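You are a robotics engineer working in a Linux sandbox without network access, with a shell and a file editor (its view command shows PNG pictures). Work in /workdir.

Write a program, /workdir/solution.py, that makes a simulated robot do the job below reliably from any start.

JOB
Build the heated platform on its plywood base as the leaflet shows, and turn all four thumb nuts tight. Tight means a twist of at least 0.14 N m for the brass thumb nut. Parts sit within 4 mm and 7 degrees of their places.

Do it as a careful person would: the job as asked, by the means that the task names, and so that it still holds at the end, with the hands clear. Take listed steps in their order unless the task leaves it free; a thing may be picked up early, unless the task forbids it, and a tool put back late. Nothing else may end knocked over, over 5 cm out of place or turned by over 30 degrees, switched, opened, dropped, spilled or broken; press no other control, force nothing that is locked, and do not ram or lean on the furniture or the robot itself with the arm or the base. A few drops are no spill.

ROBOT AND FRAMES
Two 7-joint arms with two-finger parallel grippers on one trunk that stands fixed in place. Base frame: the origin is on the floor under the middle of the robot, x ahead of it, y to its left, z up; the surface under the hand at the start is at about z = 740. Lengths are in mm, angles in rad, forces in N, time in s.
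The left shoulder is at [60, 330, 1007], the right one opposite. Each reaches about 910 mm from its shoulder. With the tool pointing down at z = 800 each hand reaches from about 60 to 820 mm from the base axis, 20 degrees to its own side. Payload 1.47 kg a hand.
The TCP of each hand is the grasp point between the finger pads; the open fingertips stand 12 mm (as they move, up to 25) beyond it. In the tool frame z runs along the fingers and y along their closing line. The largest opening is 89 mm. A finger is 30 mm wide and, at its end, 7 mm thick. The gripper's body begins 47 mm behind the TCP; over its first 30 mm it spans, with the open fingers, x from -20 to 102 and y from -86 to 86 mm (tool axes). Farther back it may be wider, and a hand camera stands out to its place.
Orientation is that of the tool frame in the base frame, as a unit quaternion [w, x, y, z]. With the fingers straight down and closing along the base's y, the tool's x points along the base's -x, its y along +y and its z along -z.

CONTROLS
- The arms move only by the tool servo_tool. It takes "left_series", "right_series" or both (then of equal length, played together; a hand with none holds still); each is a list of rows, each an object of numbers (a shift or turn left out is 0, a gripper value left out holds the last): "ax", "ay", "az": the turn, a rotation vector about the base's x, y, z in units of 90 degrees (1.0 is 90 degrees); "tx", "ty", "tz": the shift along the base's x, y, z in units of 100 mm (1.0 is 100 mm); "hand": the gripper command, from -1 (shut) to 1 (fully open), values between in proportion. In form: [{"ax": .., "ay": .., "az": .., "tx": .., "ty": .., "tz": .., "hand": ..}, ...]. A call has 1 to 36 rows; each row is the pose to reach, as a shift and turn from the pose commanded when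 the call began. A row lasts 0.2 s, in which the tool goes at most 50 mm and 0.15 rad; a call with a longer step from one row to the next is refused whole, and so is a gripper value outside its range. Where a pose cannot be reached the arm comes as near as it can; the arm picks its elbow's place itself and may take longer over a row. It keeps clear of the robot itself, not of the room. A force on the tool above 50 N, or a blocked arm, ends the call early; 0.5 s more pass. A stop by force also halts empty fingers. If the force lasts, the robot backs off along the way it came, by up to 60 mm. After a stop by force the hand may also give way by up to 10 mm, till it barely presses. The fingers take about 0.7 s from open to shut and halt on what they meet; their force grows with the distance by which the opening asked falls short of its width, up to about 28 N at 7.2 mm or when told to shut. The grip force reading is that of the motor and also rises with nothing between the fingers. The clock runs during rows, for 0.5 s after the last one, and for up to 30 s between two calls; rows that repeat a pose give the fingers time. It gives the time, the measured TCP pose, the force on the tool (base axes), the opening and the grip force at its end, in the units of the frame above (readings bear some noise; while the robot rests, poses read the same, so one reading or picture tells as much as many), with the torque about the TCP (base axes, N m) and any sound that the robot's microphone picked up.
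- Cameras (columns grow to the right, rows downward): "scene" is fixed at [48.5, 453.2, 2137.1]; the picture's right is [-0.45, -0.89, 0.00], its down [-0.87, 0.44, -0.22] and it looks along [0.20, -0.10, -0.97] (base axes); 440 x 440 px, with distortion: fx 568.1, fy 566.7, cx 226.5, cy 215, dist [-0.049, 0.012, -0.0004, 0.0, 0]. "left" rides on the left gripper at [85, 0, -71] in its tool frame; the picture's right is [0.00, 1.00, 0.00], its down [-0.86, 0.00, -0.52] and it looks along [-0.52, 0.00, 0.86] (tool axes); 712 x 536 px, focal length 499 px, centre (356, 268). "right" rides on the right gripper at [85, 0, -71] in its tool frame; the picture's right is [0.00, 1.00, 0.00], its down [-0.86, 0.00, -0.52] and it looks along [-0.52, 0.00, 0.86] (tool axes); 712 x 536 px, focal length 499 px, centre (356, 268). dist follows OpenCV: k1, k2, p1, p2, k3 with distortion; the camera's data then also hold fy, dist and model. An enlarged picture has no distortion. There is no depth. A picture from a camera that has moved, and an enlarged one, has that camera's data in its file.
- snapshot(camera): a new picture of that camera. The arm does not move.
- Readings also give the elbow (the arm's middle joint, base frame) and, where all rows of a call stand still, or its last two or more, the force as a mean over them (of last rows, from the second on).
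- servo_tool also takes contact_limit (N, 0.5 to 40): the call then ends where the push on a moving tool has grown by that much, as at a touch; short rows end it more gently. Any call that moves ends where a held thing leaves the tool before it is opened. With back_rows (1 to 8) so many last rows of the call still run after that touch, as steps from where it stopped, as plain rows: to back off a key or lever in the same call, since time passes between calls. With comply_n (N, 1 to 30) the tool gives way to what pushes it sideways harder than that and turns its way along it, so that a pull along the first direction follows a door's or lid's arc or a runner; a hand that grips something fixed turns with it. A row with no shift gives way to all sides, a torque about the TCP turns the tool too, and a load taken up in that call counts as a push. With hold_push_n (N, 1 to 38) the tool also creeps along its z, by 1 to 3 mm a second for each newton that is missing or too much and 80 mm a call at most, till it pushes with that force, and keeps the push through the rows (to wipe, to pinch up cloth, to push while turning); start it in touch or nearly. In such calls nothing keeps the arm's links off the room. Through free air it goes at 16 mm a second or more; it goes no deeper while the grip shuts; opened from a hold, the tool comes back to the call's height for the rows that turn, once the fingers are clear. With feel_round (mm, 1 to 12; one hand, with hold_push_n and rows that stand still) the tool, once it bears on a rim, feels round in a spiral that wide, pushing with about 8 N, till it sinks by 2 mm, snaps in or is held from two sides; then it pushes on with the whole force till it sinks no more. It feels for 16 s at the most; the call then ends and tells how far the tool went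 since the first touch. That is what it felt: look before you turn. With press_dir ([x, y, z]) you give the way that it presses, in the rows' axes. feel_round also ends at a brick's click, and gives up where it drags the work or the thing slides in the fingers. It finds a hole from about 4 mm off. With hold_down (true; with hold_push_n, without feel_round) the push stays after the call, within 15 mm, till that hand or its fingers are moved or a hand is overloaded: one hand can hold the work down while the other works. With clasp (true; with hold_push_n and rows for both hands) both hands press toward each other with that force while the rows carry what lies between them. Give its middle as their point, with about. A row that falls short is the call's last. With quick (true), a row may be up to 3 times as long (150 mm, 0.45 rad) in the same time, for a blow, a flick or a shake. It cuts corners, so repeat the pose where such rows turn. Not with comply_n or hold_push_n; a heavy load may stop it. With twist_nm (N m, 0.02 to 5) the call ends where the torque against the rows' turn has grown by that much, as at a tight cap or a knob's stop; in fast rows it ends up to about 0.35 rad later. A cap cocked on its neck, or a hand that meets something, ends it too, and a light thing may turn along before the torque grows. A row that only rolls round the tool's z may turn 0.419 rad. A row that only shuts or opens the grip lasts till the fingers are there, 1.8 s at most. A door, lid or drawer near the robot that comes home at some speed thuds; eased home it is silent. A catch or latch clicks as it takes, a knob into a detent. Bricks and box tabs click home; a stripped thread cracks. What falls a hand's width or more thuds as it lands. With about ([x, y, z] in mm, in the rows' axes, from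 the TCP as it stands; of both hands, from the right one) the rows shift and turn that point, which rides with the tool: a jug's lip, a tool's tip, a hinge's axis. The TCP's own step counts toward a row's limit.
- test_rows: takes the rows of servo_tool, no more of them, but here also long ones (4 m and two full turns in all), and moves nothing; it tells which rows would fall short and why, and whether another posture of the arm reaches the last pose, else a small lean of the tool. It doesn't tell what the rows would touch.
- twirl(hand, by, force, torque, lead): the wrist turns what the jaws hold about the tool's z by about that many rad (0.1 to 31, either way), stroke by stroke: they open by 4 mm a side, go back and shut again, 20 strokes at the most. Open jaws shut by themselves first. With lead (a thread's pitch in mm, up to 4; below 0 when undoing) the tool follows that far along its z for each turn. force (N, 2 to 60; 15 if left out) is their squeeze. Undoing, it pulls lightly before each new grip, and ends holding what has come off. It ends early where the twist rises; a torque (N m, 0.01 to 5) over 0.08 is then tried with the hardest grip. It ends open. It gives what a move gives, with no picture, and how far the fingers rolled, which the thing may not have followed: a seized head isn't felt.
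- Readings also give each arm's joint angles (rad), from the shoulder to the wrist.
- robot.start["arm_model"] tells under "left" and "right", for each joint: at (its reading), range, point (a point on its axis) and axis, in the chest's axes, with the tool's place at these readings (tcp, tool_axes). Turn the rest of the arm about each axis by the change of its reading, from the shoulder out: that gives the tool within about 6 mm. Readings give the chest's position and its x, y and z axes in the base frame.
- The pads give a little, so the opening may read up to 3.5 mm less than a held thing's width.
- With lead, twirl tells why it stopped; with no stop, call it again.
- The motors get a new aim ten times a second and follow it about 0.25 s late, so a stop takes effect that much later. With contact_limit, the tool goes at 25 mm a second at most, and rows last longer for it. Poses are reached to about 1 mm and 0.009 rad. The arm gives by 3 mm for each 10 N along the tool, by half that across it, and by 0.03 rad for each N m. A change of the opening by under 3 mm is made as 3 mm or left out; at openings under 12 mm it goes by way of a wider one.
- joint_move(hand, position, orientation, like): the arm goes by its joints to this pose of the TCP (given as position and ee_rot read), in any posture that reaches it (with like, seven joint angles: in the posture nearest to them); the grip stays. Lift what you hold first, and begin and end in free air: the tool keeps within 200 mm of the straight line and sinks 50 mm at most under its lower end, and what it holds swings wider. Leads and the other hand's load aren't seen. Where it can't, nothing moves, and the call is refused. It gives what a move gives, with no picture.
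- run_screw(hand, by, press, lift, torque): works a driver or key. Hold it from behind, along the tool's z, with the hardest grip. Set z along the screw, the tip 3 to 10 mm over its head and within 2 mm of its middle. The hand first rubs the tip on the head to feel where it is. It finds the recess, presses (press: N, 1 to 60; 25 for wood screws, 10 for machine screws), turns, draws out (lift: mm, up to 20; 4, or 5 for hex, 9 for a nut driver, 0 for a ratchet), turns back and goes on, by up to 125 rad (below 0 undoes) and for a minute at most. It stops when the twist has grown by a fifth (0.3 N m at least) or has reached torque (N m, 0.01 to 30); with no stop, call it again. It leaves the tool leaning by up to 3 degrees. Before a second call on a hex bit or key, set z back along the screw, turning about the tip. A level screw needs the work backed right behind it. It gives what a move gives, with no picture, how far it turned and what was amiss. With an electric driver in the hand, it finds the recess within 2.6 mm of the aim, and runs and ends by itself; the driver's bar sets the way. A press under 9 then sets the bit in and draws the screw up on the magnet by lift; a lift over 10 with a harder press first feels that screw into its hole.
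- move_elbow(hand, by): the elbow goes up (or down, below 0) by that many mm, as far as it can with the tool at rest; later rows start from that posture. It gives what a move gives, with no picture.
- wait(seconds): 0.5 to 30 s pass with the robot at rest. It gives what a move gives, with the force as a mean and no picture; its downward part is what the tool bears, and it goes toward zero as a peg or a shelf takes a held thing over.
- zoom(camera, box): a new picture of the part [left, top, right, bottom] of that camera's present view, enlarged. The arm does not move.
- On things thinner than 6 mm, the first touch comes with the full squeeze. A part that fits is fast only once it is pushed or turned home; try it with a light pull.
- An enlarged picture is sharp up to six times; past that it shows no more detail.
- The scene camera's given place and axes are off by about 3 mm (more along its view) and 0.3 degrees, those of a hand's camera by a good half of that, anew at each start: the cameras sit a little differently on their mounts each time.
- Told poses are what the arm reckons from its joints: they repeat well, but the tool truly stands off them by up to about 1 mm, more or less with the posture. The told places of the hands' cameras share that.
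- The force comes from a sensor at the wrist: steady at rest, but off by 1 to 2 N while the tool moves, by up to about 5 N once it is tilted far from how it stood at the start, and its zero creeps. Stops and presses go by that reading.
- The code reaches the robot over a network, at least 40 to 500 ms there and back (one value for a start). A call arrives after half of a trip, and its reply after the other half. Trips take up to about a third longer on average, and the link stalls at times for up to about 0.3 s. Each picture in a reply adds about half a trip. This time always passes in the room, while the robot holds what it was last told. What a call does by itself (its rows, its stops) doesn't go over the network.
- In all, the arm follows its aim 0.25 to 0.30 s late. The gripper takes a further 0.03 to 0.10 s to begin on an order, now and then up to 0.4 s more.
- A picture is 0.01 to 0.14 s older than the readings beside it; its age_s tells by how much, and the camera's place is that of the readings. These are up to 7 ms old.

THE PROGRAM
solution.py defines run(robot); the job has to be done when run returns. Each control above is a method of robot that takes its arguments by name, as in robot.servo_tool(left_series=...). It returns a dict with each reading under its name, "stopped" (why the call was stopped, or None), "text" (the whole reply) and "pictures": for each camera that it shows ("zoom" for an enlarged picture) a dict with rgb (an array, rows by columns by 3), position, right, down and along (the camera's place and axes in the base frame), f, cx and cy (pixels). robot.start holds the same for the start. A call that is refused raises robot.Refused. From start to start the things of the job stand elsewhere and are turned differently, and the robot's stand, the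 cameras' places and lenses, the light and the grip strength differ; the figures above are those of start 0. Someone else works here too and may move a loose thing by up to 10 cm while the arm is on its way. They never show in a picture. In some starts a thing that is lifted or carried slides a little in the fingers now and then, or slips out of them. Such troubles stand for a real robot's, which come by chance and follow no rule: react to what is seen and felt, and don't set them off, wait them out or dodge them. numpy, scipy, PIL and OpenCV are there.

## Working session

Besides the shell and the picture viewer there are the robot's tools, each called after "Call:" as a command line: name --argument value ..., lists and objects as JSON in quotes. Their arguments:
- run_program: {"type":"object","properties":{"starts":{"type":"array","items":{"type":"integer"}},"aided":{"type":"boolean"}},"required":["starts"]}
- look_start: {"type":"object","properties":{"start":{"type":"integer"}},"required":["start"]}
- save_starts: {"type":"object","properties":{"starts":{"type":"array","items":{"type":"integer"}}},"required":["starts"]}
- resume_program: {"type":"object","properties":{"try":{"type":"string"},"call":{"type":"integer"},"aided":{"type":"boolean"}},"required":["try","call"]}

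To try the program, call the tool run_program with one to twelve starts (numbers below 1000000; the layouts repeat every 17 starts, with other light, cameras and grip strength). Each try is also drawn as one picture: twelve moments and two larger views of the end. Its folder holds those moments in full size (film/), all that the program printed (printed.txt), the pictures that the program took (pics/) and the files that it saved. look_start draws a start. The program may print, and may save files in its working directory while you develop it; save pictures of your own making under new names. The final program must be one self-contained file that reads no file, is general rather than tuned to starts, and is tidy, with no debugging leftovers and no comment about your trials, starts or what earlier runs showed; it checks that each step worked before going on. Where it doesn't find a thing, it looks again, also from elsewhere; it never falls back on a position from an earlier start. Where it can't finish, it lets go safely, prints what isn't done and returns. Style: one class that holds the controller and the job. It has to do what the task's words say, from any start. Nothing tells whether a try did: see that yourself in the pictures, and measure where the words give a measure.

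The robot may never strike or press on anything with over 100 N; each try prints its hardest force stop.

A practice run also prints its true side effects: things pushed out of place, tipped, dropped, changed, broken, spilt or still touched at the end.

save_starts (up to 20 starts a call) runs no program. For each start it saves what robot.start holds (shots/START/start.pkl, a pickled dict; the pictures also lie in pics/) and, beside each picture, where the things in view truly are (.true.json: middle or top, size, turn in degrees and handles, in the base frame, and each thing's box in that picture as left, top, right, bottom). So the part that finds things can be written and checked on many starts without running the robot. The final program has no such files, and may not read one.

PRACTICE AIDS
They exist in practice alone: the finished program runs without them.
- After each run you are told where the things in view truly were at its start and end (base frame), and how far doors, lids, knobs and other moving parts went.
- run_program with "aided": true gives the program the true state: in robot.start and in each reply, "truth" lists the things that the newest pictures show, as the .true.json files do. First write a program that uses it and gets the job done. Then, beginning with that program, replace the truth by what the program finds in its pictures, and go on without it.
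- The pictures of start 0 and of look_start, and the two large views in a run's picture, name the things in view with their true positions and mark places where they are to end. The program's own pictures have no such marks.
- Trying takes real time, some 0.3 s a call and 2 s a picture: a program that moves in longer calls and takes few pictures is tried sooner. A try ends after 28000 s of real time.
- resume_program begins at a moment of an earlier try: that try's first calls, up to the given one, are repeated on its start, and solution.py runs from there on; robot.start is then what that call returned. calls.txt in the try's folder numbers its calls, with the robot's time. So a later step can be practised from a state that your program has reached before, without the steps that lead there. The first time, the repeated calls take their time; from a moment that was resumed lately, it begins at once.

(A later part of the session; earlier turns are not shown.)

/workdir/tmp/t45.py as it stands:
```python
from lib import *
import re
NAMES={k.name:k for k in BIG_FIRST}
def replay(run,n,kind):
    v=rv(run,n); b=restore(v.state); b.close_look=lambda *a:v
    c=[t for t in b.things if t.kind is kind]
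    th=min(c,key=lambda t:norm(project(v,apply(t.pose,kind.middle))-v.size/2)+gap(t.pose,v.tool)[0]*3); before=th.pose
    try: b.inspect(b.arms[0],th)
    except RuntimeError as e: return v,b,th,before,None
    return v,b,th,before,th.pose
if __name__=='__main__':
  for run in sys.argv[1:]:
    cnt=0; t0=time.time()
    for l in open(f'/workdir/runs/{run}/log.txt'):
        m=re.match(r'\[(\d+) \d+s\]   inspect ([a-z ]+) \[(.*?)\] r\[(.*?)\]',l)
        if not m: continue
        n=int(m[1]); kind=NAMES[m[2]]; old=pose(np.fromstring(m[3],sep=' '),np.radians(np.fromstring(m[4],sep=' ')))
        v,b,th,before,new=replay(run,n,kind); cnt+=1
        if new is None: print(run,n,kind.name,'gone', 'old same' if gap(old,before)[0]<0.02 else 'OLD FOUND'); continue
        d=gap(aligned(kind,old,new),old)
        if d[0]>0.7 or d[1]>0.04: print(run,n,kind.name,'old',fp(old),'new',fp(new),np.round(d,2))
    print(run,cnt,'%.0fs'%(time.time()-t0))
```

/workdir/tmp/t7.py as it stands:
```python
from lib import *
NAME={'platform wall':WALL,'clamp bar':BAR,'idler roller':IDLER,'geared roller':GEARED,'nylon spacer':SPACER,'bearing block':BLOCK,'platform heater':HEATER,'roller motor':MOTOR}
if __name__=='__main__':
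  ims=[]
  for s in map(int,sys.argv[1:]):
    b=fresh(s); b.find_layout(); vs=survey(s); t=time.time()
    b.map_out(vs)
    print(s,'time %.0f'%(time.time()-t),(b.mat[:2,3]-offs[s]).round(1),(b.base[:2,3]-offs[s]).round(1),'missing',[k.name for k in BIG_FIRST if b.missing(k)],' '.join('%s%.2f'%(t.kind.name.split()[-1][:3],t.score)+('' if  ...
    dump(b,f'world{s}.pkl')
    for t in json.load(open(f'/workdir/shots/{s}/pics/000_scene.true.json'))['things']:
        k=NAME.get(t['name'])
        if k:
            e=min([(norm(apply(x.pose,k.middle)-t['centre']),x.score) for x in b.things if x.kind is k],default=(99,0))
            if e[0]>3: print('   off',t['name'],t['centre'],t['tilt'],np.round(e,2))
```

```bash
cd /workdir; sed -n 1,420p solution.py
```

```text
"""Builds the heated platform on its plywood base, in the order of the leaflet.

Every part has a small solid model. The hand cameras find and measure parts by fitting these models to the edges in
their pictures, and a planner picks grasps that are within reach and clear of everything else. Lengths are in mm,
angles in rad, and poses are 4 x 4 matrices.
"""
import functools
import itertools
from types import SimpleNamespace as Record

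import cv2
import numpy as np
from scipy.optimize import linprog
from scipy.spatial import KDTree
from scipy.spatial.transform import Rotation

X, Y, Z = AXES = np.eye(3)
PI = np.pi


# ------------------------------------------------------------------------------------------------------------ poses

def pose(at=(0, 0, 0), turn=(0, 0, 0)):
    """A pose from a position and a rotation vector or matrix."""
    out = np.eye(4)
    turn = np.asarray(turn, float)
    out[:3, :3] = turn if turn.ndim == 2 else cv2.Rodrigues(turn)[0]
    out[:3, 3] = at
    return out


def spin(axis, angle):
    return pose(turn=axis * angle)


def inv(p):
    return pose(-p[:3, :3].T @ p[:3, 3], p[:3, :3].T)


def apply(p, points):
    return np.asarray(points, float) @ p[:3, :3].T + p[:3, 3]


def shifted(p, by):
    return pose(p[:3, 3] + by, p[:3, :3])


def turned(p, by):
    """The pose turned about its own origin by a rotation vector in base axes."""
    return pose(p[:3, 3], pose(turn=by)[:3, :3] @ p[:3, :3])


def turn_between(a, b):
    """The rotation vector, in base axes, that turns pose a into pose b."""
    return Rotation.from_matrix(b[:3, :3] @ a[:3, :3].T).as_rotvec()


def norm(v, axis=None):
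    return np.linalg.norm(v, axis=axis)


def unit(v):
    return v / (np.linalg.norm(v, axis=-1, keepdims=True) + 1e-12)


def turned_about(p, point, by):
    """The pose turned about a point by a rotation vector, both in base axes."""
    return pose(point, by) @ shifted(p, -point)


def swing(a, b):
    """The shortest rotation vector that turns direction a into direction b."""
    return unit(np.cross(a, b)) * np.arctan2(norm(np.cross(a, b)), a @ b)


def gap(a, b):
    """Distance and angle between two poses."""
    return norm(a[:3, 3] - b[:3, 3]), norm(turn_between(a, b))


def spaced(low, high, step):
    """Evenly spaced values from low to high, at most step apart."""
    return np.linspace(low, high, int(np.ceil((high - low) / step - 1e-9)) + 1)


def lattice(xs, ys, zs):
    return np.stack(np.meshgrid(xs, ys, zs, indexing="ij"), -1).reshape(-1, 3).astype(float)


# ----------------------------------------------------------------------------------------------------------- shapes
# A shape holds boxes and rods (cylinders) for its bulk, and points along the edges that show in a picture.

def shape_of(boxes=(), rods=(), outlines=(), points=np.zeros((0, 3)), tangents=np.zeros((0, 3))):
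    return Record(boxes=list(boxes), rods=list(rods), outlines=list(outlines), points=points, tangents=tangents,
                  cells=None, skins={})


def join(*shapes):
    return shape_of([b for s in shapes for b in s.boxes], [r for s in shapes for r in s.rods],
                    [r for s in shapes for r in s.outlines], np.vstack([s.points for s in shapes]),
                    np.vstack([s.tangents for s in shapes]))


def moved(shape, by):
    rods, outlines = ([(axis, centre + by, *size) for axis, centre, *size in r] for r in (shape.rods, shape.outlines))
    boxes = [(centre + by, half) for centre, half in shape.boxes]
    return shape_of(boxes, rods, outlines, shape.points + by, shape.tangents)


def line(a, b):
    a, b = np.array(a, float), np.array(b, float)
    n = int(np.clip(norm(b - a) / 0.8, 1, 8 + norm(b - a) / 4))
    return shape_of(points=a + np.outer((np.arange(n) + 0.5) / n, b - a), tangents=np.tile(unit(b - a), (n, 1)))


def loop(corners, axis, level):
    """A closed outline square to an axis; corners holds the other two coordinates."""
    corners = np.insert(np.array(corners, float), axis, level, axis=1)
    return join(*map(line, corners, np.roll(corners, -1, 0)))


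def oblong(x, y):
    return [(x[0], y[0]), (x[1], y[0]), (x[1], y[1]), (x[0], y[1])]


def prism(corners, axis, span):
    """The edges of an outline that is drawn out along an axis."""
    sides = [line(*(np.insert(np.array(c, float), axis, level) for level in span)) for c in corners]
    return join(*sides, *(loop(corners, axis, level) for level in span))


def ring(axis, centre, radius, level):
    angles = np.linspace(0, 2 * PI, int(16 + 3.1 * radius), endpoint=False)
    rim = np.c_[np.cos(angles), np.sin(angles)]
    return shape_of(points=np.insert(centre + radius * rim, axis, level, axis=1),
                    tangents=np.insert(rim[:, ::-1] * [-1, 1], axis, 0, axis=1))


def box(x, y, z):
    low, high = np.sort([x, y, z]).T.astype(float)
    return shape_of(boxes=[((low + high) / 2, (high - low) / 2)])


def brick(x, y, z):
    return join(box(x, y, z), prism(oblong(x, y), 2, z))


def rod(axis, centre, radius, span, outline=True):
    bulk = [(axis, np.insert(np.array(centre, float), axis, np.mean(span)), radius, abs(span[1] - span[0]) / 2)]
    return shape_of(rods=bulk, outlines=bulk if outline else ())


def drum(axis, centre, radius, span):
    return join(rod(axis, centre, radius, span), *(ring(axis, centre, radius, level) for level in span))


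def rounded_box(x, y, z, radius):
    outer = np.array([x, y, z], float)
    inner, parts = outer + [radius, -radius], []
    for axis in range(3):
        parts.append(box(*np.where(AXES[axis][:, None], outer, inner)))
        parts += [rod(axis, centre, radius, inner[axis]) for centre in itertools.product(*np.delete(inner, axis, 0))]
    return join(*parts)


def all_edges(shape, eye):
    """Edge points and tangents, with the outlines that the rods have from eye; all in the shape's frame."""
    points, tangents = [shape.points], [shape.tangents]
    for axis, centre, radius, half in shape.outlines:
        along, u, v = AXES[axis], AXES[axis - 2], AXES[axis - 1]
        a, b = (eye - centre) @ u, (eye - centre) @ v
        if np.hypot(a, b) > 1.5 * radius:
            count = int(4.5 + half / 1.7)
            levels = np.outer(np.arange(1, count + 1) * 2 * half / (count + 1) - half, along)
            for side in (-1, 1):
                angle = np.arctan2(b, a) + side * np.arccos(radius / np.hypot(a, b))
                points.append(centre + radius * (np.cos(angle) * u + np.sin(angle) * v) + levels)
                tangents.append(along + 0 * levels)
    return np.concatenate(points), np.concatenate(tangents)


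def edges_in_sight(shape, eye, most=9999):
    points, tangents = (values[::1 + len(values) // most] for values in all_edges(shape, eye))
    seen = ~hides(shape, eye, points, -0.12) & (np.abs(np.sum(unit(eye - points) * tangents, 1)) < 0.97)
    return points[seen], tangents[seen]


def cells_of(shape):
    """Centres and half sizes (3 x n x 1) of the boxes and then of the rods, and which axes of each rod are round."""
    if shape.cells is None:
        rounds = np.array([1 - np.eye(3)[axis] for axis, *_ in shape.rods]).reshape(-1, 3)
        rods = [(centre, np.where(r, radius, half)) for r, (_, centre, radius, half) in zip(rounds, shape.rods)]
        centres, halves = (np.array(values).T[..., None] for values in zip(*shape.boxes, *rods))
        low, high = (centres - halves).min(1), (centres + halves).max(1)
        shape.cells = centres, halves, rounds.T[..., None], (low + high) / 2, (high - low) / 2
    return shape.cells


def hides(shape, eye, points, grow):
    """Which sight lines from the points to eye pass through the shape's bulk, grown by so much."""
    def passage(offset, half, way):
        middle, reach = offset / way, (half + grow) / np.abs(way)
        return np.maximum((middle - reach).max(0), 0), np.minimum((middle + reach).min(0), 1)
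    centres, halves, rounds, centre, half = cells_of(shape)
    points = np.ascontiguousarray(points.T)
    rays = eye[:, None] - points + 1e-9
    hidden = np.less(*passage(centre - points, half, rays))
    if hidden.any():
        offsets, rays, rods = centres - points[:, None, hidden], rays[:, None, hidden], slice(len(shape.boxes), None)
        enter, leave = passage(offsets, halves, rays)
        if shape.rods:
            a, b = np.sum(rounds * rays ** 2, 0), np.sum(rounds * rays * offsets[:, rods], 0)
            c = np.sum(rounds * (offsets[:, rods] ** 2 - (halves[:, rods] + grow) ** 2 / 2), 0)
            root = np.sqrt(np.maximum(b ** 2 - a * c, 0))
            enter[rods], leave[rods] = np.maximum(enter[rods], (b - root) / a), np.minimum(leave[rods], (b + root) / a)
        hidden[hidden] = (enter < leave).any(0)
    return hidden


def distance(shape, points):
    """Signed distance of the points from the shape's bulk."""
    centres, halves, rounds, _, _ = cells_of(shape)
    offsets, rods = np.abs(np.ascontiguousarray(points.T)[:, None] - centres), slice(len(shape.boxes), None)
    excess = offsets - halves
    radial = np.sqrt(np.sum(rounds * offsets[:, rods] ** 2, 0)) - halves[:, rods]
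    excess[:, rods] = np.where(rounds, np.where(radial > 0, radial * 0.7071, radial), excess[:, rods])
    return (np.sqrt(np.sum(np.maximum(excess, 0) ** 2, 0)) + np.minimum(excess.max(0), 0)).min(0)


def skin(shape, step):
    """Points spread over the surface of the shape's bulk."""
    if step not in shape.skins:
        points = []
        for centre, half in shape.boxes:
            grid = lattice(*(spaced(-h, h, step) for h in half))
            points.append(centre + grid[np.isclose(np.abs(grid), half).any(1)])
        for axis, centre, radius, half in shape.rods:
            angles = np.linspace(0, 2 * PI, 4 * int(np.ceil(PI * radius / step / 2)), endpoint=False)
            rim = radius * np.c_[np.cos(angles), np.sin(angles)]
            for level in spaced(-half, half, step):
                points.append(centre + np.insert(rim, axis, level, axis=1))
            for level, part in itertools.product((-half, half), (0.35, 0.7)):
                points.append(centre + np.insert(rim[::2] * part, axis, level, axis=1))
        shape.skins[step] = np.vstack(points)
    return shape.skins[step]


def extent_of(shape):
    """The corners of the box round the shape's bulk."""
    *_, centre, half = cells_of(shape)
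    return centre.T + half.T * lattice(*[(-1, 1)] * 3)


def corner_sets(shape):
    """For each box and rod, points whose hull covers it."""
    signs = lattice(*[(-1, 1)] * 3)
    return ([centre + half * signs for centre, half in shape.boxes]
            + [skin(shape_of(rods=[r]), max(r[3], r[2]) / 2.5) for r in shape.rods])


# ---------------------------------------------------------------------------------------------------------- gripper

FULL_OPENING, PAD_HALF = 88.8, 14.57
STEEPEST = np.radians(63)
DOWN = spin(Y, PI)
CAMERA = pose((85, 0, -70), np.array([[0, 1, 0], [-0.856, 0, -0.517], [-0.517, 0, 0.856]]).T)


def tip_at(opening):
    """How far the fingertips stand beyond the TCP; the fingers swing on links."""
    return np.sqrt(53 ** 2 - (opening / 2 - 9.7) ** 2) - 27.8


def pad_end(opening):
    return tip_at(opening) - 1.24


@functools.lru_cache(64)
def fingers(opening):
    """Both fingers, each a pad on a plate with a spine, in the tool frame."""
    parts, tip = [], tip_at(opening)
    layers = ((PAD_HALF, pad_end(opening), 2.75, 0, 1.5), (16.05, tip, 4.22, 1.5, 6.84),
              (7.76, tip - 10, 2.4, 6.84, 14.04))
    for side, (half, end, corner, inner, outer) in itertools.product((-1, 1), layers):
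        y = side * (opening / 2 + inner), side * (opening / 2 + outer)
        parts += [box((-half, half), y, (tip - 40, end - corner)), box((corner - half, half - corner), y, (0, end)),
                  rod(1, (half - corner, end - corner), corner, y)]
        if inner:
            parts.append(line((half, y[1], end - corner - 1), (half, y[1], end - corner - 21)))
        else:
            parts += [line((-half, y[0], end - corner - 1), (-half, y[0], end - corner - 21)),
                      line((corner + 1 - half, y[0], end), (corner + 21 - half, y[0], end))]
    return join(*parts)


@functools.lru_cache(64)
def knuckles(opening):
    return join(*(box((-11, 11), (side * opening / 2, side * (opening / 2 + 29)), (-47, tip_at(opening) - 35))
                  for side in (-1, 1)))


WRIST = join(box((-26, 26), (-66, 66), (-100, -47)), box((-60, 0), (-24, 24), (-125, -80)),
             box((20, 112), (-24, 24), (-110, -56)), rod(2, (0, 0), 44, (-170, -75)), rod(2, (0, 0), 56, (-290, -170)))


# ------------------------------------------------------------------------------------------------------------ parts

SIDES = (-1, 1)
TABLE, MAT_TOP = 740.0, 750.0
MAT_HALF, MAT_COLOUR = np.array([150, 390]), np.array([100, 135, 168])
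MAT = join(box((-150, 150), (-390, 390), (-10, 0)), loop(oblong((-150, 150), (-390, 390)), 2, 0))
LEAFLET = join(box((0, 4), (-213, 213), (0, 305)), loop(oblong((-213, 213), (0, 305)), 0, 0))
LEAFLET_ROOM = box((-5, 9), (-219, 219), (-3, 311))
LEAFLET_LEAN = np.radians(31)
STUDS = [(46 * sx, 46 * sy) for sy in (1, -1) for sx in SIDES]
STUD_TOP = 45.0
BOARD = join(box((-95, 122), (-76, 90), (-9, 0)), loop(oblong((-95, 122), (-76, 90)), 2, 0),
             *(loop(oblong((24.75 * sx, 45.25 * sx), (59.35 * sy, 64.65 * sy)), 2, 0) for sx in SIDES for sy in SIDES))
CUT_FACES = join(*(box((24.75 * sx, 45.25 * sx), (59.35 * sy, 64.65 * sy), (0, 0)) for sx in SIDES for sy in SIDES),
                 *(box((x, x), (-76, 90), (-9, 0)) for x in (-95, 122)),
                 *(box((-95, 122), (y, y), (-9, 0)) for y in (-76, 90)))
FENCES = join(box((-55, 78), (-82.5, -76), (-9, -3)), box((-55, 78), (90, 96.5), (-9, -3)),
              box((-101.5, -95), (-43, 56), (-9, -3)), box((122, 128.5), (-43, 56), (-9, -3)))


def base_fittings():
    """The studs and the motor's pocket. The base's frame lies on the board, midway between the studs."""
    def rim(out):
        return oblong((88.6 - out, 114.6 + out), (8.45 - out, 67.55 + out))
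    parts = [loop(rim(0), 2, 0), loop(rim(2.9), 2, 0), loop(rim(2.9), 2, 5), loop(rim(1.7), 2, 5)]
    parts += [box(x, (5.55, 70.45), (0, 4.8)) for x in ((85.7, 88.6), (114.6, 117.5))]
    parts += [box((85.7, 117.5), y, (0, 4.8)) for y in ((5.55, 8.45), (67.55, 70.45))]
    for stud in STUDS:
        parts += [rod(2, stud, 2, (0, 42.5)), rod(2, stud, 0.8, (42.5, STUD_TOP), False), ring(2, stud, 2, 0)]
    return join(*parts)


def wall_shape():
    half = [(25, 0), (25, -7.7), (25.8, -8.5), (44.2, -8.5), (45, -7.7), (45, 0), (84, 0), (84, 24), (80.8, 24),
            (79.3, 22.5), (79.3, 9), (64.7, 9), (64.7, 22.5), (63.2, 24)]
    y = (-2.5, 2.5)
    parts = [prism(half + [(-x, z) for x, z in half[::-1]], 1, y), box((-84, 84), y, (0, 9)),
             box((-64.5, 64.5), y, (0, 24))]
    parts += [box((s * a, s * b), y, z) for s in SIDES for a, b, z in ((25.3, 44.7, (-8.5, 0)), (79.5, 84, (0, 24)))]
    return join(*parts, *(ring(1, (x, 12), 2.8, level) for x in (-20, 0, 20) for level in y))


def block_shape():
    top = [(4.8, -6.5), (10, -6.5), (10, -2.85), (7, -2.85), (7, 2.85), (10, 2.85), (10, 6.5), (4.8, 6.5)]
    parts = [box((-7, 7), (-6.5, 6.5), (-7, 0))]
    for sx in SIDES:
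        parts += [loop([(sx * x, y) for x, y in top], 2, 11), box((3.3 * sx, 7 * sx), (-6.5, 6.5), (-7, 9)),
                  box((4.8 * sx, 7 * sx), (-6.5, 6.5), (9, 11))]
        parts += [line((sx * x, -y, z), (sx * x, y, z)) for x, y, z in ((3.3, 6.5, 9), (3.3, 6.5, 0), (7, 2.85, -7))]
        for sy in SIDES:
            runs = [[(0, 6.5, 0), (3.3, 6.5, 0), (3.3, 6.5, 9), (4.8, 6.5, 11)], [(7, 2.85, -7), (7, 2.85, 11)],
                    [(9, 2.85, -11), (9, 6.5, -11)]]
            runs += [[(0, y, -11), (9, y, -11), (10, y, -9.8), (10, y, 11)] for y in (2.85, 6.5)]
            for run in runs:
                run = np.array(run) * [sx, sy, 1]
                parts += map(line, run, run[1:])
            parts += [box((4.8 * sx, 10 * sx), (2.85 * sy, 6.5 * sy), (-9.8, 11)),
                      box((0, 9 * sx), (2.85 * sy, 6.5 * sy), (-11, 0))]
    return join(*parts)


def bored(shape, holes, radius, levels):
    return join(shape, *(ring(2, hole, radius, level) for hole in holes for level in levels))


def motor_shape():
    """The foot, the gearbox, the can with its cap, the shaft and the pinion."""
    shaft = (0, 17)
    return join(brick((-12.6, 12.6), (-28.6, 28.6), (0, 3.6)), rounded_box((-12.25, 12.25), (0, 27.8), (3.6, 30), 2),
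                drum(1, shaft, 10.95, (-26.8, 0)), drum(1, shaft, 7.7, (-29, -26.8)), rod(1, shaft, 2.4, (27.8, 44)),
                drum(1, shaft, 11.8, (36.1, 41.9)))


def heater_shape():
    """The plate, with a ring round each hole, and the connector."""
    plate = bored(brick((-50, 50), (-50, 50), (0, 1.6)), STUDS, 2.4, [1.6])
    return join(bored(plate, STUDS, 3.86, [1.6]), brick((-50, -38), (-12, 12), (1.6, 15.8)))


def grip(axis, width, x, y, z):
    """A place to hold a part: the closing axis, the width, and the points midway between the pads that touch."""
    return Record(axis=AXES[axis], width=width, points=lattice(*(spaced(*span, 1.5) for span in (x, y, z))))


def kind_of(name, shape, grips, entry, twins=(), lying=(), stand=None, axis=None, red=False):
    """A kind of part, upright in its own frame.

    entry is how far above its seat it first meets the rest of the work. twins are turns that leave it the same, lying
    those into its other ways to rest, leaning those from which it tips into the nearest of these, and doubles those
    that leave it looking much the same. stand is what it is laid out on, and axis the one that it is round about.
    red tells its colour, and pale holds points on it that must be in sight and are not red. A slat is long and flat,
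    so that one hand cannot stand it up from its side.
    """
    points = skin(shape, 2.0)
    middle = (points.min(0) + points.max(0)) / 2
    radius = norm(points - middle, 1).max()
    return Record(name=name, shape=shape, grips=grips, entry=entry, twins=[np.eye(4), *twins],
                  rests=[np.eye(4), *lying], leaning=[], doubles=[], stand=stand, axis=axis, red=red, pale=None,
                  slat=False, points=points, middle=middle, radius=radius, big=radius > 45)


ABOUT_FACE, OVERTURNED, ON_FACE, ON_SIDE = spin(Z, PI), spin(X, PI), spin(X, PI / 2), spin(Y, PI / 2)
FLAT, O = (0, 0), (0, 0)
RUBBER = join(drum(1, O, 8, (-53.5, 53.5)), drum(1, O, 3, (-71, -53.5)))
CRADLES = join(*(brick((3.7 * sx, 9 * sx), (59 * sy, 65 * sy), (-18.7, 3.1)) for sx in SIDES for sy in SIDES))

SPACER = kind_of("spacer", bored(drum(2, O, 8, (-11, 11)), [O], 2.3, (-11, 11)),
                 [grip(0, 16, FLAT, FLAT, (-11, 11)), grip(2, 22, (-5.6, 5.6), (-5.6, 5.6), FLAT)], 45,
                 [OVERTURNED], [ON_FACE], axis=Z)
NUT = kind_of("thumb nut", bored(join(drum(2, O, 10.9, (-5, 5)), drum(2, O, 6, (-8, -5))), [O], 2.1, (-8, 5)),
              [grip(0, 22, FLAT, FLAT, (-5, 5)), grip(2, 13, (-4.2, 4.2), (-4.2, 4.2), (-1.5, -1.5))], 7.2,
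              lying=[ON_FACE, OVERTURNED], axis=Z)
WALL = kind_of("wall", wall_shape(),
               [grip(1, 5, (-62, 62), FLAT, (1, 24)),
                *(grip(2, 24, x, (-2.5, 2.5), (12, 12))
```

```bash
cd /workdir/tmp; export OMP_NUM_THREADS=1; (timeout 250 python3 t7.py 7 12 2>&1 | tail -8) ; (timeout 200 python3 t45.py 023_start136 2>&1 | tail -12)
```

```text
7 time 23 [403.6 290.2] [423.4 302.4] missing [] rol0.79 bar0.76 blo0.92/90 nut0.87/90 5
12 time 20 [402.9 289.4] [423.2 302.7] missing ['motor']  5
   off roller motor [360.0, -108.0, 764.0] 13 [99  0]
023_start136 324 geared roller old [409.22 125.36 767.15] r[ 40.83  39.56 -82.78] new [408.528 125.315 768.357] r[  0.038  -0.042 -89.801] [1.39 0.02]
023_start136 24 11s
```

```bash
cd /workdir; sed -n 420,900p solution.py
```

```text
                *(grip(2, 24, x, (-2.5, 2.5), (12, 12))
                  for x in ((-23, 23), (-63, -46), (46, 63), (-84, -79), (79, 84)))],
               8.5, [ABOUT_FACE], [ON_FACE], brick((-54.6, 54.6), (-10, 10), (-9.7, -0.2)))
BLOCK = kind_of("bearing block", block_shape(),
                [grip(1, 13, (-10, 10), FLAT, (-11, 11)), grip(0, 20, FLAT, (-6.5, 6.5), (-10, 11))], 19,
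                [ABOUT_FACE], [ON_FACE, ON_SIDE, OVERTURNED], red=True)
MOTOR = kind_of("motor", motor_shape(),
                [grip(0, 24.5, FLAT, (2, 26), (6, 28)), grip(1, 73, (-1.8, 1.8), (7.5, 7.5), (15.2, 18.8))], 5,
                lying=[ON_SIDE, inv(ON_SIDE), OVERTURNED])
HEATER = kind_of("heater", heater_shape(),
                 [grip(0, 12, (-44, -44), (-12, 12), (2, 15.5)), grip(1, 24, (-50, -38), FLAT, (2, 15.5))], 23,
                 stand=join(*(brick((-43, 41), (27 * s, 33 * s), (-9.7, 0)) for s in SIDES)), red=True)
BAR = kind_of("clamp bar", bored(brick((-54, 54), (-7, 7), (-5, 5)), [(-46, 0), (46, 0)], 2.4, (-5, 5)),
              [grip(1, 14, (-54, 54), FLAT, (-5, 5)), grip(2, 10, (-54, 54), (-7, 7), FLAT)], 21.4,
              [ABOUT_FACE, OVERTURNED, ABOUT_FACE @ OVERTURNED], [ON_FACE])
GEARED = kind_of("geared roller", join(RUBBER, rod(1, O, 3, (53.5, 74)), drum(1, O, 17, (74, 80))),
                 [grip(0, 16, FLAT, (-50, 50), FLAT)], 11, stand=join(CRADLES), axis=Y, red=True)
IDLER = kind_of("idler roller", join(RUBBER, drum(1, O, 3, (53.5, 71))), [grip(0, 16, FLAT, (-50, 50), FLAT)], 11,
                [ABOUT_FACE], stand=join(CRADLES), axis=Y, red=True)
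GEARED.rests = [spin(X, 0.07)]
SPACER.leaning, NUT.leaning = ([spin(X, np.radians(angle)) for angle in angles] for angles in ([15], [30, 45, 105]))
NUT.doubles = BLOCK.doubles = [OVERTURNED]
HEATER.doubles, HEATER.pale = [spin(Z, k * PI / 2) for k in (1, 2, 3)], lattice((-46, -42), (-8, 0, 8), [15.8])
WALL.slat = BAR.slat = True
HEATER_FACE = box((-34, 48), (-48, 48), (1.6, 1.6))
THREAD, PITCH, TWIST = 4.2, 0.7, 0.2   # how far above its seat a nut meets the thread; the twist asked for, in N m
NUT_DEPTH = 20.5                       # from the TCP to the middle of a nut that is being turned
FITTINGS = base_fittings()
BASE = join(BOARD, FITTINGS, FENCES)

# The leaflet's steps: each kind with its seats in the base's frame.
STEPS = [(SPACER, [(*stud, 11) for stud in STUDS]), (WALL, [(0, 62, 0), (0, -62, 0)]),
         (BLOCK, [(72 * sx, 62 * sy, 16) for sy in (1, -1) for sx in SIDES]), (MOTOR, [(101.6, 38, 0)]),
         (HEATER, [(0, 0, 22)]), (BAR, [(0, 46, 28.6), (0, -46, 28.6)]), (NUT, [(*stud, 41.6) for stud in STUDS]),
         (GEARED, [(72, 0, 19)]), (IDLER, [(-72, 0, 19)])]
BIG_FIRST = [HEATER, WALL, GEARED, IDLER, BAR, MOTOR, BLOCK, NUT, SPACER]


def count_of(kind):
    return sum(len(seats) for other, seats in STEPS if other is kind)


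# --------------------------------------------------------------------------------------------------------- pictures
# A view is a picture with its camera. Its screens are (shape, pose, margin) of what may stand in front of things.

WITNESSES = 100
BLEED, BLEED_SPREAD = -0.25, 0.4


def view_of(data):
    axes = Rotation.from_matrix(np.array([data["right"], data["down"], data["along"]]).T).as_matrix()
    camera, rgb = pose(data["position"], axes), np.ascontiguousarray(data["rgb"], np.float32)
    if data.get("dist") is not None:
        lens, ideal = (np.array([[data["f"], 0, data["cx"]], [0, fy, data["cy"]], [0, 0, 1]], float)
                       for fy in (data.get("fy", data["f"]), data["f"]))
        rgb = cv2.undistort(rgb, lens, np.array(data["dist"], float), None, ideal)
    return Record(camera=camera, eye=camera[:3, 3], f=float(data["f"]), rgb=rgb, size=np.array(rgb.shape[1::-1]),
                  centre=np.array([data["cx"], data["cy"]]) - 0.5, screens=[], cache={}, explained=None)


def changed(view, **fields):
    return Record(**{**vars(view), "cache": {}, **fields})


def seen_from(view, camera, gains=1):
    """The same picture, as taken by a camera in this pose and with its colours scaled by the gains."""
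    return changed(view, camera=camera, eye=camera[:3, 3], rgb=np.float32(gains) * view.rgb)


def project(view, points):
    local = (np.asarray(points, float) - view.eye) @ view.camera[:3, :3]
    return view.centre + view.f * local[..., :2] / np.maximum(local[..., 2:], 1)


def on_plane(view, pixels, z):
    """Where the sight lines through the pixels meet the level z."""
    local = (np.asarray(pixels, float) - view.centre) / view.f
    rays = np.concatenate([local, np.ones_like(local[..., :1])], -1) @ view.camera[:3, :3].T
    return view.eye + rays * (z - view.eye[2]) / np.minimum(rays[..., 2:], -1e-3)


def scale_at(view, point):
    """Pixels per mm."""
    return view.f / max((point - view.eye) @ view.camera[:3, 2], 1)


def shows(view, points, others=()):
    """Which points lie in the picture with nothing in front of them."""
    pixels = project(view, points)
    seen = np.all((pixels > 3) & (pixels < view.size - 4), 1)
    for shape, where, margin in [*view.screens, *others]:
        if seen.any():
            back = inv(where)
            seen[seen] = ~hides(shape, apply(back, view.eye), apply(back, points[seen]), margin)
    return seen


def colours_at(view, points):
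    pixels = np.clip(np.round(project(view, points)).astype(int), 0, view.size - 1)
    return view.rgb[pixels[..., 1], pixels[..., 0]]


def edges_in(view, shape, where, others=(), most=9999):
    """The shape's edge points that show in the view, with their pixels and their normals in the picture.

    With others None, only the shape itself counts as being in the way.
    """
    points, tangents = edges_in_sight(shape, apply(inv(where), view.eye), most)
    points, tangents = apply(where, points), tangents @ where[:3, :3].T
    seen = slice(None) if others is None else shows(view, points, others)
    points, pixels = points[seen], project(view, points[seen])
    along = unit(project(view, points + 0.1 * tangents[seen]) - pixels)
    return points, pixels, along[:, ::-1] * [-1, 1]


def smoothed(view, sigma):
    """The picture with its dark tones lifted, and blurred."""
    if sigma not in view.cache:
        view.cache[sigma] = cv2.GaussianBlur(np.sqrt(view.rgb * 255 + 1500), (0, 0), sigma)
    return view.cache[sigma]


def nearest_steps(view, pixels, normals, reach):
    """For each pixel the likeliest colour step along its normal: its offset, clearness (0 to 1) and rise (-1 to 1)."""
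    pitch = 1 if reach < 24 else 2 if reach < 60 else 3
    ticks = np.arange(-int(reach / pitch) - 3, int(reach / pitch) + 4) * float(pitch)
    profile = 0
    for side in (-1.5, 0, 1.5):
        start = pixels + side * pitch * normals[:, ::-1] * [1, -1]
        grid = (start[:, None] + ticks[:, None] * normals[:, None]).astype(np.float32)
        profile = profile + cv2.remap(smoothed(view, 0.7 * pitch), grid, None, cv2.INTER_LINEAR,
                                      borderMode=cv2.BORDER_REPLICATE) / 3
    slope = norm(profile[:, 2:] - profile[:, :-2], 2)
    left, height, right = slope[:, :-2], slope[:, 1:-1], slope[:, 2:]
    nearby = cv2.dilate(height.astype(np.float32), np.ones((1, 11), np.uint8))
    peak = (height > left) & (height >= right) & (height > 5) & (height > 0.3 * nearby)
    offsets = ticks[2:-2] + pitch * np.clip(0.5 * (left - right) / np.minimum(left - 2 * height + right, -1e-6), -1, 1)
    clear = peak * height / (height + 12)
    best = np.arange(len(pixels)), np.argmax(clear / (1 + (2 * offsets / reach) ** 2), 1)
    return offsets[best], clear[best], np.tanh((profile[:, 4:] - profile[:, :-4]).mean(2)[best] / 30)


def edge_maps(view, level):
    """How well an edge of each of 8 directions fits at each place, at 1 / level of the picture's resolution."""
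    if ("edges", level) not in view.cache:
        small = cv2.resize(smoothed(view, 0.4 + 0.25 * level), None, fx=1 / level, fy=1 / level,
                           interpolation=cv2.INTER_AREA)
        gx, gy = (cv2.Scharr(small, cv2.CV_32F, *d) / 16 for d in ((1, 0), (0, 1)))
        xx, yy, xy = np.sum(gx * gx, 2), np.sum(gy * gy, 2), np.sum(gx * gy, 2)
        height, angle = np.sqrt(xx + yy), 0.5 * np.arctan2(2 * xy, xx - yy)
        cell = np.ones((3, 3), np.uint8)
        clear = height ** 3 / (height ** 2 + 14 ** 2) / (cv2.dilate(height, cell) + 1e-3)
        if view.explained is not None:
            explained = cv2.resize(view.explained, clear.shape[::-1], interpolation=cv2.INTER_AREA)
            clear = np.minimum(clear, 1 - 0.7 * explained)
        maps = [(clear * np.cos(angle - k * PI / 8) ** 6).astype(np.float32) for k in range(8)]
        view.cache["edges", level] = np.array([np.pad((m + cv2.dilate(m, cell)) / 2, 1) for m in maps])
    return view.cache["edges", level]


def edge_scores(view, points, normals, shifts, level):
    """The mean edge response at the points, under each of the shifts."""
    maps = edge_maps(view, level)
    bins = (np.round(np.arctan2(normals[:, 1], normals[:, 0]) * 8 / PI) % 8).astype(np.int32)
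    local, moves = ((v @ view.camera[:3, :3]).T.astype(np.float32) for v in (points - view.eye, shifts))
    zoom = view.f / level / np.maximum(local[2] + moves[2, :, None], 1)
    column, row = (np.clip((local[k] + moves[k, :, None]) * zoom + float((view.centre[k] + 0.5) / level + 1), 0,
                           maps.shape[2 - k] - 1).astype(np.int32) for k in (0, 1))
    return maps.take((bins * maps.shape[1] + row) * maps.shape[2] + column).mean(-1)


def search(view, shape, guesses, shifts, step, others=None):
    """Tries each guessed pose under each shift. Gives each guess's best score and pose, the best first."""
    level = int(np.clip(round(step * scale_at(view, guesses[0][:3, 3])), 1, 16))
    found = []
    for guess in guesses:
        points, _, normals = edges_in(view, shape, guess, others, 200 if others is None else 500)
        if len(points) >= 12:
            scores = edge_scores(view, points, normals, shifts, level)
            found.append((scores.max(), shifted(guess, shifts[scores.argmax()])))
    return sorted(found, key=lambda f: -f[0])


def fit(views, shape, guess, spread, reach=1.5, others=(), axes=np.eye(4), mean=None):
    """Refines a pose by the edges in the views. Gives the pose and the share of its edges that they bear out.

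    spread tells how far the pose may be from mean (the guess, if left out): three shifts and three turns along axes.
    A seventh unknown is how far bright areas bleed over their edges. Errors along an edge go together, so all the
    points count for no more than WITNESSES separate ones.
    """
    frame = np.pad(np.kron(np.eye(2), axes[:3, :3]), (0, 1)) + np.diag([0] * 6 + [1])
    prior = frame @ np.diag(1 / np.square([*spread, BLEED_SPREAD])) @ frame.T
    mean, where, share = guess if mean is None else mean, guess, 0.0
    for part in (1, 0.7, 0.5, 0.3, 0.2, 0.12, 0.12):
        terms = []
        for view in views:
            points, pixels, normals = edges_in(view, shape, where, others)
            if len(points):
                scale = scale_at(view, points.mean(0))
                width = max(reach * part * scale, 2.5)
                offsets, clear, rise = nearest_steps(view, pixels, normals, width)
                slope = np.stack([np.sum(normals * (project(view, points + 0.01 * d) - pixels), 1) / 0.01
                                  for d in (X, Y, Z)], -1)
                terms.append((np.c_[slope, np.cross(points - where[:3, 3], slope), rise], offsets,
                              clear / (1.2 ** 2 + (0.16 * scale) ** 2), np.full(len(points), width / 2.5),
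                              (clear > 0) * max(0.3 * scale, 1.3)))
        if sum(len(t[0]) for t in terms) < 12:
            return guess, 0.0
        rows, misses, weights, widths, slack = map(np.concatenate, zip(*terms))
        pull = prior @ np.r_[mean[:3, 3] - where[:3, 3], turn_between(where, mean), BLEED]
        change = np.zeros(7)
        for _ in range(4):
            robust = min(1, WITNESSES / len(rows)) * weights / (1 + ((misses - rows @ change) / widths) ** 2) ** 2
            change = np.linalg.solve(rows.T @ (robust[:, None] * rows) + prior, rows.T @ (robust * misses) + pull)
        where, share = turned(shifted(where, change[:3]), change[3:6]), np.mean(np.abs(misses - rows @ change) < slack)
    return where, share


# ------------------------------------------------------------------------------------------------------------- arms

CRUISE = 818.0    # the height that a travelling hand and its load keep above
STANDOFF = 40.0   # how far back from a grasp the hand takes its close look
SPARE = np.array([0.1, 0.1, 0.1, 0.04, 0.1, 0.1, 0.2])


def chain_of(model, chest):
    """An arm's joints in the base frame, from the robot's own model of it."""
    return Record(at=np.array(model["at"]), limits=np.array(model["range"]).T, points=apply(chest, model["point"]),
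                  axes=unit(np.array(model["axis"]) @ chest[:3, :3].T),
                  tool=chest @ pose(model["tcp"], Rotation.from_matrix(np.array(model["tool_axes"]).T).as_matrix()))


def forward(chain, joints):
    """The tool's pose, and a point and the direction of each joint's axis."""
    turn, shift, points, axes = np.eye(3), np.zeros(3), [], []
    for point, axis, angle in zip(chain.points, chain.axes, joints - chain.at):
        points.append(turn @ point + shift)
        axes.append(turn @ axis)
        turn = turn @ cv2.Rodrigues(axis * angle)[0]
        shift = points[-1] - turn @ point
    return pose(shift, turn) @ chain.tool, np.array(points), np.array(axes)


def posture(chain, target):
    """Joint angles that reach a tool pose with the elbow up, clear of the shoulders and the joints' limits, or None."""
    wrist, shoulder = apply(target, -240 * Z), chain.points[0]
    out, across = wrist - shoulder, abs(shoulder[1]) * Y
    if norm(out) > 725 or norm(wrist - np.clip(wrist, shoulder * (1 - Y) - across, shoulder * (1 - Y) + across)) < 150:
        return None
    joints = np.array([np.arctan2(out[1], out[0]) * np.sign(chain.axes[0, 2]), 0.2, 0, 1.8, 0, 1.1, 0])
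    joints[6] = turn_between(forward(chain, joints)[0], target) @ forward(chain, joints)[2][6]
    free = [0, 1, 3, 4, 5, 6]
    for _ in range(30):
        tool, points, axes = forward(chain, joints)
        miss = np.r_[(target[:3, 3] - tool[:3, 3]) / 300, cv2.Rodrigues(target[:3, :3] @ tool[:3, :3].T)[0][:, 0]]
        if norm(miss) < 2e-3:
            joints[6] = (joints[6] + PI) % (2 * PI) - PI
            inside = np.all((joints > chain.limits[0] + SPARE) & (joints < chain.limits[1] - SPARE))
            return joints if inside and joints[3] > 0.7 and abs(joints[4]) < 2 else None
        slopes = np.c_[np.cross(axes, tool[:3, 3] - points) / 300, axes][free].T
        step = slopes.T @ np.linalg.solve(slopes @ slopes.T + 0.002 * np.eye(6), miss)
        joints[free] += step * min(1, 0.5 / norm(step))
    return None


def working_posture(chain, target):
    """The posture for a grasp, if the arm also reaches the places from which it comes down to it."""
    joints = posture(chain, target)
    above = (pose((x, y, CRUISE + 45), target[:3, :3]) for x, y, _ in apply(target, [0 * Z, -STANDOFF * Z]))
    return None if joints is None or any(posture(chain, p) is None for p in above) else joints


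def upright(tool):
    """The tool's axes once it is swung to point straight down."""
    return turned(tool, swing(tool[:3, 2], -Z))[:3, :3]


def roll_between(a, b):
    """The roll about the tool's z that is left of the turn from a to b once the z axes agree."""
    return turn_between(turned(a, swing(a[:3, 2], b[:3, 2])), b) @ b[:3, 2]


def path(a, b, step=48.0, roll=None):
    """Poses from a (left out) straight to b. The tool rolls the way round that comes nearest to roll."""
    lean, twist = swing(a[:3, 2], b[:3, 2]), roll_between(a, b)
    if roll is not None:
        twist += 2 * PI * round((roll - twist) / (2 * PI))
    count = 1 + int(max(gap(a, b)[0] / step, np.hypot(norm(lean), twist) / 0.145))
    return [turned(shifted(a, t * (b[:3, 3] - a[:3, 3])), t * lean) @ spin(Z, t * twist)
            for t in np.arange(1, count + 1) / count]


def roll_by_joints(chain, a, b):
    """How far the tool rolls as the joints go from a to b."""
    tools = [forward(chain, a + t * (b - a))[0] for t in np.linspace(0, 1, 9)]
    return sum(map(roll_between, tools, tools[1:]))


# ---------------------------------------------------------------------------------------------------- finding things

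LEVEL = (0.2, 1e-4, 1e-4)                    # the spread of a fit's height and tilt for what stands on the table
LYING = (3, 3, 0.5, 0.004, 0.004, 0.1)       # the whole spread for a part that keeps its height and tilt
LEANING = (4, 4, 6, 0.15, 0.15, 0.15)        # for one that may lean
PROPPED = (4, 4, 0.7, 0.15, 0.15, 0.15)      # for one that may lean, at a known height
SEATED = (0.5, 0.5, 1.5, 0.03, 0.03, 0.03)   # and for one in its seat


def reddish(colours):
    return (colours[..., 0] > 1.42 * colours[..., 1] + 3) & (colours[..., 0] > 1.7 * colours[..., 2])


def bluish(colours):
    return (colours[..., 2] > 1.25 * colours[..., 0] + 8) & (colours[..., 1] > colours[..., 0])


def find_mat(view):
    """The pose of the middle of the blue mat's top, and the share of it that shows."""
    xs, ys = np.arange(0, 1100, 10.0), np.arange(-800, 1200, 10.0)
    grid = lattice(xs, ys, [MAT_TOP])
    blue = (shows(view, grid) & bluish(colours_at(view, grid))).reshape(len(xs), len(ys)).astype(np.float32)
    cells, best = lattice(np.arange(-450, 451, 10), np.arange(-450, 451, 10), [0]), []
    for yaw in np.radians(np.arange(-45, 46)):
        beyond = (np.abs(apply(spin(Z, -yaw), cells)[:, :2]) - MAT_HALF).max(1).reshape(91, 91)
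        kernel = np.clip(-beyond / 5, -1, 1) * (beyond < 30)
        score = cv2.filter2D(blue, -1, kernel / kernel.clip(0).sum(), borderType=cv2.BORDER_CONSTANT)
        i, j = np.unravel_index(score.argmax(), score.shape)
        best.append((score[i, j], xs[i], ys[j], yaw))
    share, x, y, yaw = max(best)
    return pose((x, y, MAT_TOP), Z * yaw), share


def shifts_within(reach, step, heights=(0,)):
    return lattice(spaced(-reach, reach, step), spaced(-reach, reach, step), heights)


def turns_within(where, reach, step, about=np.zeros(3), axis=Z):
    """The pose under a range of turns about an axis through one of its points."""
    return [turned_about(where, apply(where, about), axis * angle) for angle in spaced(-reach, reach, step)]


def true_camera(views):
    """How the camera truly sits in the tool's frame, from its views of the open fingers."""
    shape, views = fingers(FULL_OPENING), [seen_from(view, CAMERA) for view in views]
    for view in views:
        view.screens = []
    shifts = shifts_within(4, 1, spaced(-7, 7, 1)) @ CAMERA[:3, :3].T
    guess = search(views[0], shape, [np.eye(4)], shifts, 0.8, ())[0][1]
    where, _ = fit(views, shape, guess, (2, 2, 3, 0.004, 0.004, 0.004), axes=CAMERA, mean=np.eye(4))
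    return inv(where) @ CAMERA


def true_gains(views, mat):
    """The gains that give the mat its usual colour in a camera's views."""
    points = apply(mat, lattice(*(spaced(-h, h, 10) for h in MAT_HALF - 20), [0]))
    colours = np.vstack([colours_at(view, points[shows(view, points)]) for view in views])
    colours = colours[colours[:, 2] > 1.1 * colours[:, 0]]
    return MAT_COLOUR / np.median(colours, 0) if len(colours) > 30 else 1


def find_leaflet(view, mat):
    """The pose of the leaflet, which stands behind the mat and leans back."""
    guesses = turns_within(mat @ pose((260, 0, TABLE - MAT_TOP)) @ spin(Y, LEAFLET_LEAN), 0.2, 0.02)
    shifts = lattice(spaced(-90, 90, 6), spaced(-240, 240, 6), [0]) @ mat[:3, :3].T
    return max(search(view, LEAFLET, guesses, shifts, 6, ()), key=lambda f: f[0], default=(0, guesses[10]))[1]


def find_base(view, mat):
    """The rough pose of the plywood base, which lies about the middle of the mat."""
    return search(view, BASE, turns_within(mat @ pose((0, 0, 9)), PI, 0.04), shifts_within(70, 5), 5)[0][1]


def cover(view, solids):
    """A mask of where the solids lie in the picture."""
    mask = np.zeros(view.rgb.shape[:2], np.uint8)
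    for shape, where, *_ in solids:
        for corners in corner_sets(shape):
            pixels = np.clip(project(view, apply(where, corners)), -9999, 9999)
            cv2.fillConvexPoly(mask, cv2.convexHull(pixels.astype(np.int32)), 1)
    return mask


def grown(mask, pixels, operation=cv2.MORPH_DILATE):
    return cv2.morphologyEx(mask, operation, cv2.getStructuringElement(cv2.MORPH_ELLIPSE, (2 * int(pixels) + 1,) * 2))


def scale_on_mat(view):
    return scale_at(view, on_plane(view, view.size / 2, MAT_TOP))


def filled(mask):
    """A mask of each blob, without its holes."""
    return [cv2.drawContours(np.zeros_like(mask), [outline], 0, 1, -1)
            for outline in cv2.findContours(mask, cv2.RETR_EXTERNAL, cv2.CHAIN_APPROX_NONE)[0] if len(outline) > 12]


def outlines(view, solids):
    """A mask of the solids' edges."""
    mask = np.zeros(view.rgb.shape[:2], np.uint8)
    for shape, where in solids:
        for point, way in zip(apply(where, shape.points), 2.5 * shape.tangents @ where[:3, :3].T):
            if (point - view.eye) @ view.camera[:3, 2] > 30:
                cv2.line(mask, *map(tuple, project(view, [point - way, point + way]).astype(int)), 1)
    return mask


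def muted(view, solids, flats):
    """The same view, in which a search gives little weight to the solids and to the edges of the flats."""
    explained = grown(cover(view, solids) | outlines(view, flats), 1 + 1.5 * scale_on_mat(view))
    return changed(view, explained=explained.astype(np.float32))


def merged(view, patches, reach):
    """The patches, widened by reach so that the pieces of one thing join up."""
    apart = cv2.distanceTransform(np.uint8(sum(patches, np.zeros(view.rgb.shape[:2])) == 0), cv2.DIST_L2, 3)
    return filled(np.uint8(apart < reach * scale_on_mat(view)))


def strange_patches(view, solids, board, mat):
    """Masks of the patches near the mat whose edges or colour nothing known explains."""
    scale = scale_on_mat(view)
    blur = max(1.0, round(scale / 2))
    slope = blur * np.sqrt(sum(np.sum(np.square(cv2.Scharr(smoothed(view, blur), cv2.CV_32F, *d) / 16), 2)
                               for d in ((1, 0), (0, 1))))
    bare = grown(cover(view, [(box(*np.outer(MAT_HALF, SIDES), (0, 0)), mat)]), 1.5 * scale, cv2.MORPH_ERODE)
    bare = bare > grown(cover(view, [(BOARD, board)]), 2 * scale)
    odd = (slope > 22) | (bare & ~bluish(view.rgb)) | (reddish(view.rgb) & (view.rgb[..., 0] > 130))
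    rows, columns = np.nonzero(odd & (grown(cover(view, [*solids, *view.screens]), 1 + 2.5 * scale) == 0))
    x, y, _ = apply(inv(mat), on_plane(view, np.c_[columns, rows], TABLE)).T
    near = (x > -MAT_HALF[0] - 42) & (x < MAT_HALF[0] + 130) & (np.abs(y) < MAT_HALF[1] + 130)
    busy = np.zeros(odd.shape, np.uint8)
    busy[rows[near], columns[near]] = 1
    rims = grown(outlines(view, [(MAT, mat), (BOARD, board)]), 1 + 2 * scale)
    busy &= 1 - rims | grown(grown(busy & 1 - rims, 0.5 * scale, cv2.MORPH_OPEN), 7 * scale)
    busy = sum(filled(grown(busy, 5 * scale, cv2.MORPH_CLOSE)), np.zeros_like(busy))
    return [patch for patch in filled(grown(busy, 2.7 * scale, cv2.MORPH_OPEN)) if patch.sum() > 40 * scale ** 2]


def patches_on_heater(view, heater, solids):
    """Masks of what hides the heater's red face, apart from its print and the solids."""
    scale = scale_on_mat(view)
    bare = cover(view, [(HEATER_FACE, heater)]) > grown(cover(view, [*solids, *view.screens]), 2 * scale)
    return filled(grown(np.uint8(bare & ~reddish(view.rgb)), 3.5 * scale, cv2.MORPH_OPEN))


def on_floor(kind, turn, points=None):
    """The pose of a part that is turned so and touches the floor, with its middle over the origin."""
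    low = apply(turn, kind.points if points is None else points)[:, 2].min()
    return pose(np.r_[-apply(turn, kind.middle)[:2], -low]) @ turn


def ways_to_rest(kind, stand=True):
    """Each way that a part may lie, the usual one first: what shows of it, and its pose on the floor."""
    ways = [(kind.shape, on_floor(kind, rest)) for rest in kind.rests]
    if stand and kind.stand:
        ways.insert(0, (join(kind.shape, kind.stand), on_floor(kind, np.eye(4), extent_of(kind.stand))))
    return ways


def coincide(kind, a, b):
    return np.median(distance(kind.shape, apply(inv(a) @ b, kind.points))) < 4


def stands_on_axis(kind, where):
    return kind.axis is not None and abs(where[2, :3] @ kind.axis) > 0.98


def settle(views, kind, shape, guess, reach, others):
    """Refines the pose of a part that keeps its height and tilt, and is within reach of the guess."""
    step = max(reach / 4, 0.6)
    swing_reach = 0 if stands_on_axis(kind, guess) else min(1.2 * reach / kind.radius, 0.5)
    found = search(views[0], shape, turns_within(guess, swing_reach, step / kind.radius, kind.middle),
                   shifts_within(reach, step), step, others)
    if not found:
        return guess, 0.0
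    return fit(views, shape, found[0][1], LYING, 1.2 * step + 0.5, others)


def weight_of(view, kind, found, others):
    """How many more edge points a fitted pose explains than chance would."""
    where, share = found
    weight = len(edges_in(view, kind.shape, where, others)[0]) * (share - 0.4)
```

```bash
cd /workdir/tmp; export OMP_NUM_THREADS=1; (timeout 400 python3 t44.py CWS 0 2>&1 | tail -25 | cut -c1-200)
```

```text
0 clamp bar 1 [299. 429. 757.] L11.8(15,47)w10[-50.  23.   0.] R4.3(45,0)w14[ 0.  0. 22.] 5s
0 wall 1 [516. -15. 762.] R13.0(15,47)w24[-66.  21.  12.] L4.2(45,0)w5[-0.  0. 31.] 5s
0 spacer 1 [322. 673. 756.] >L17.3(0,0)w16 9s >L11.6(15,60)w16 8s L2.1(0,0)w16 2s
```

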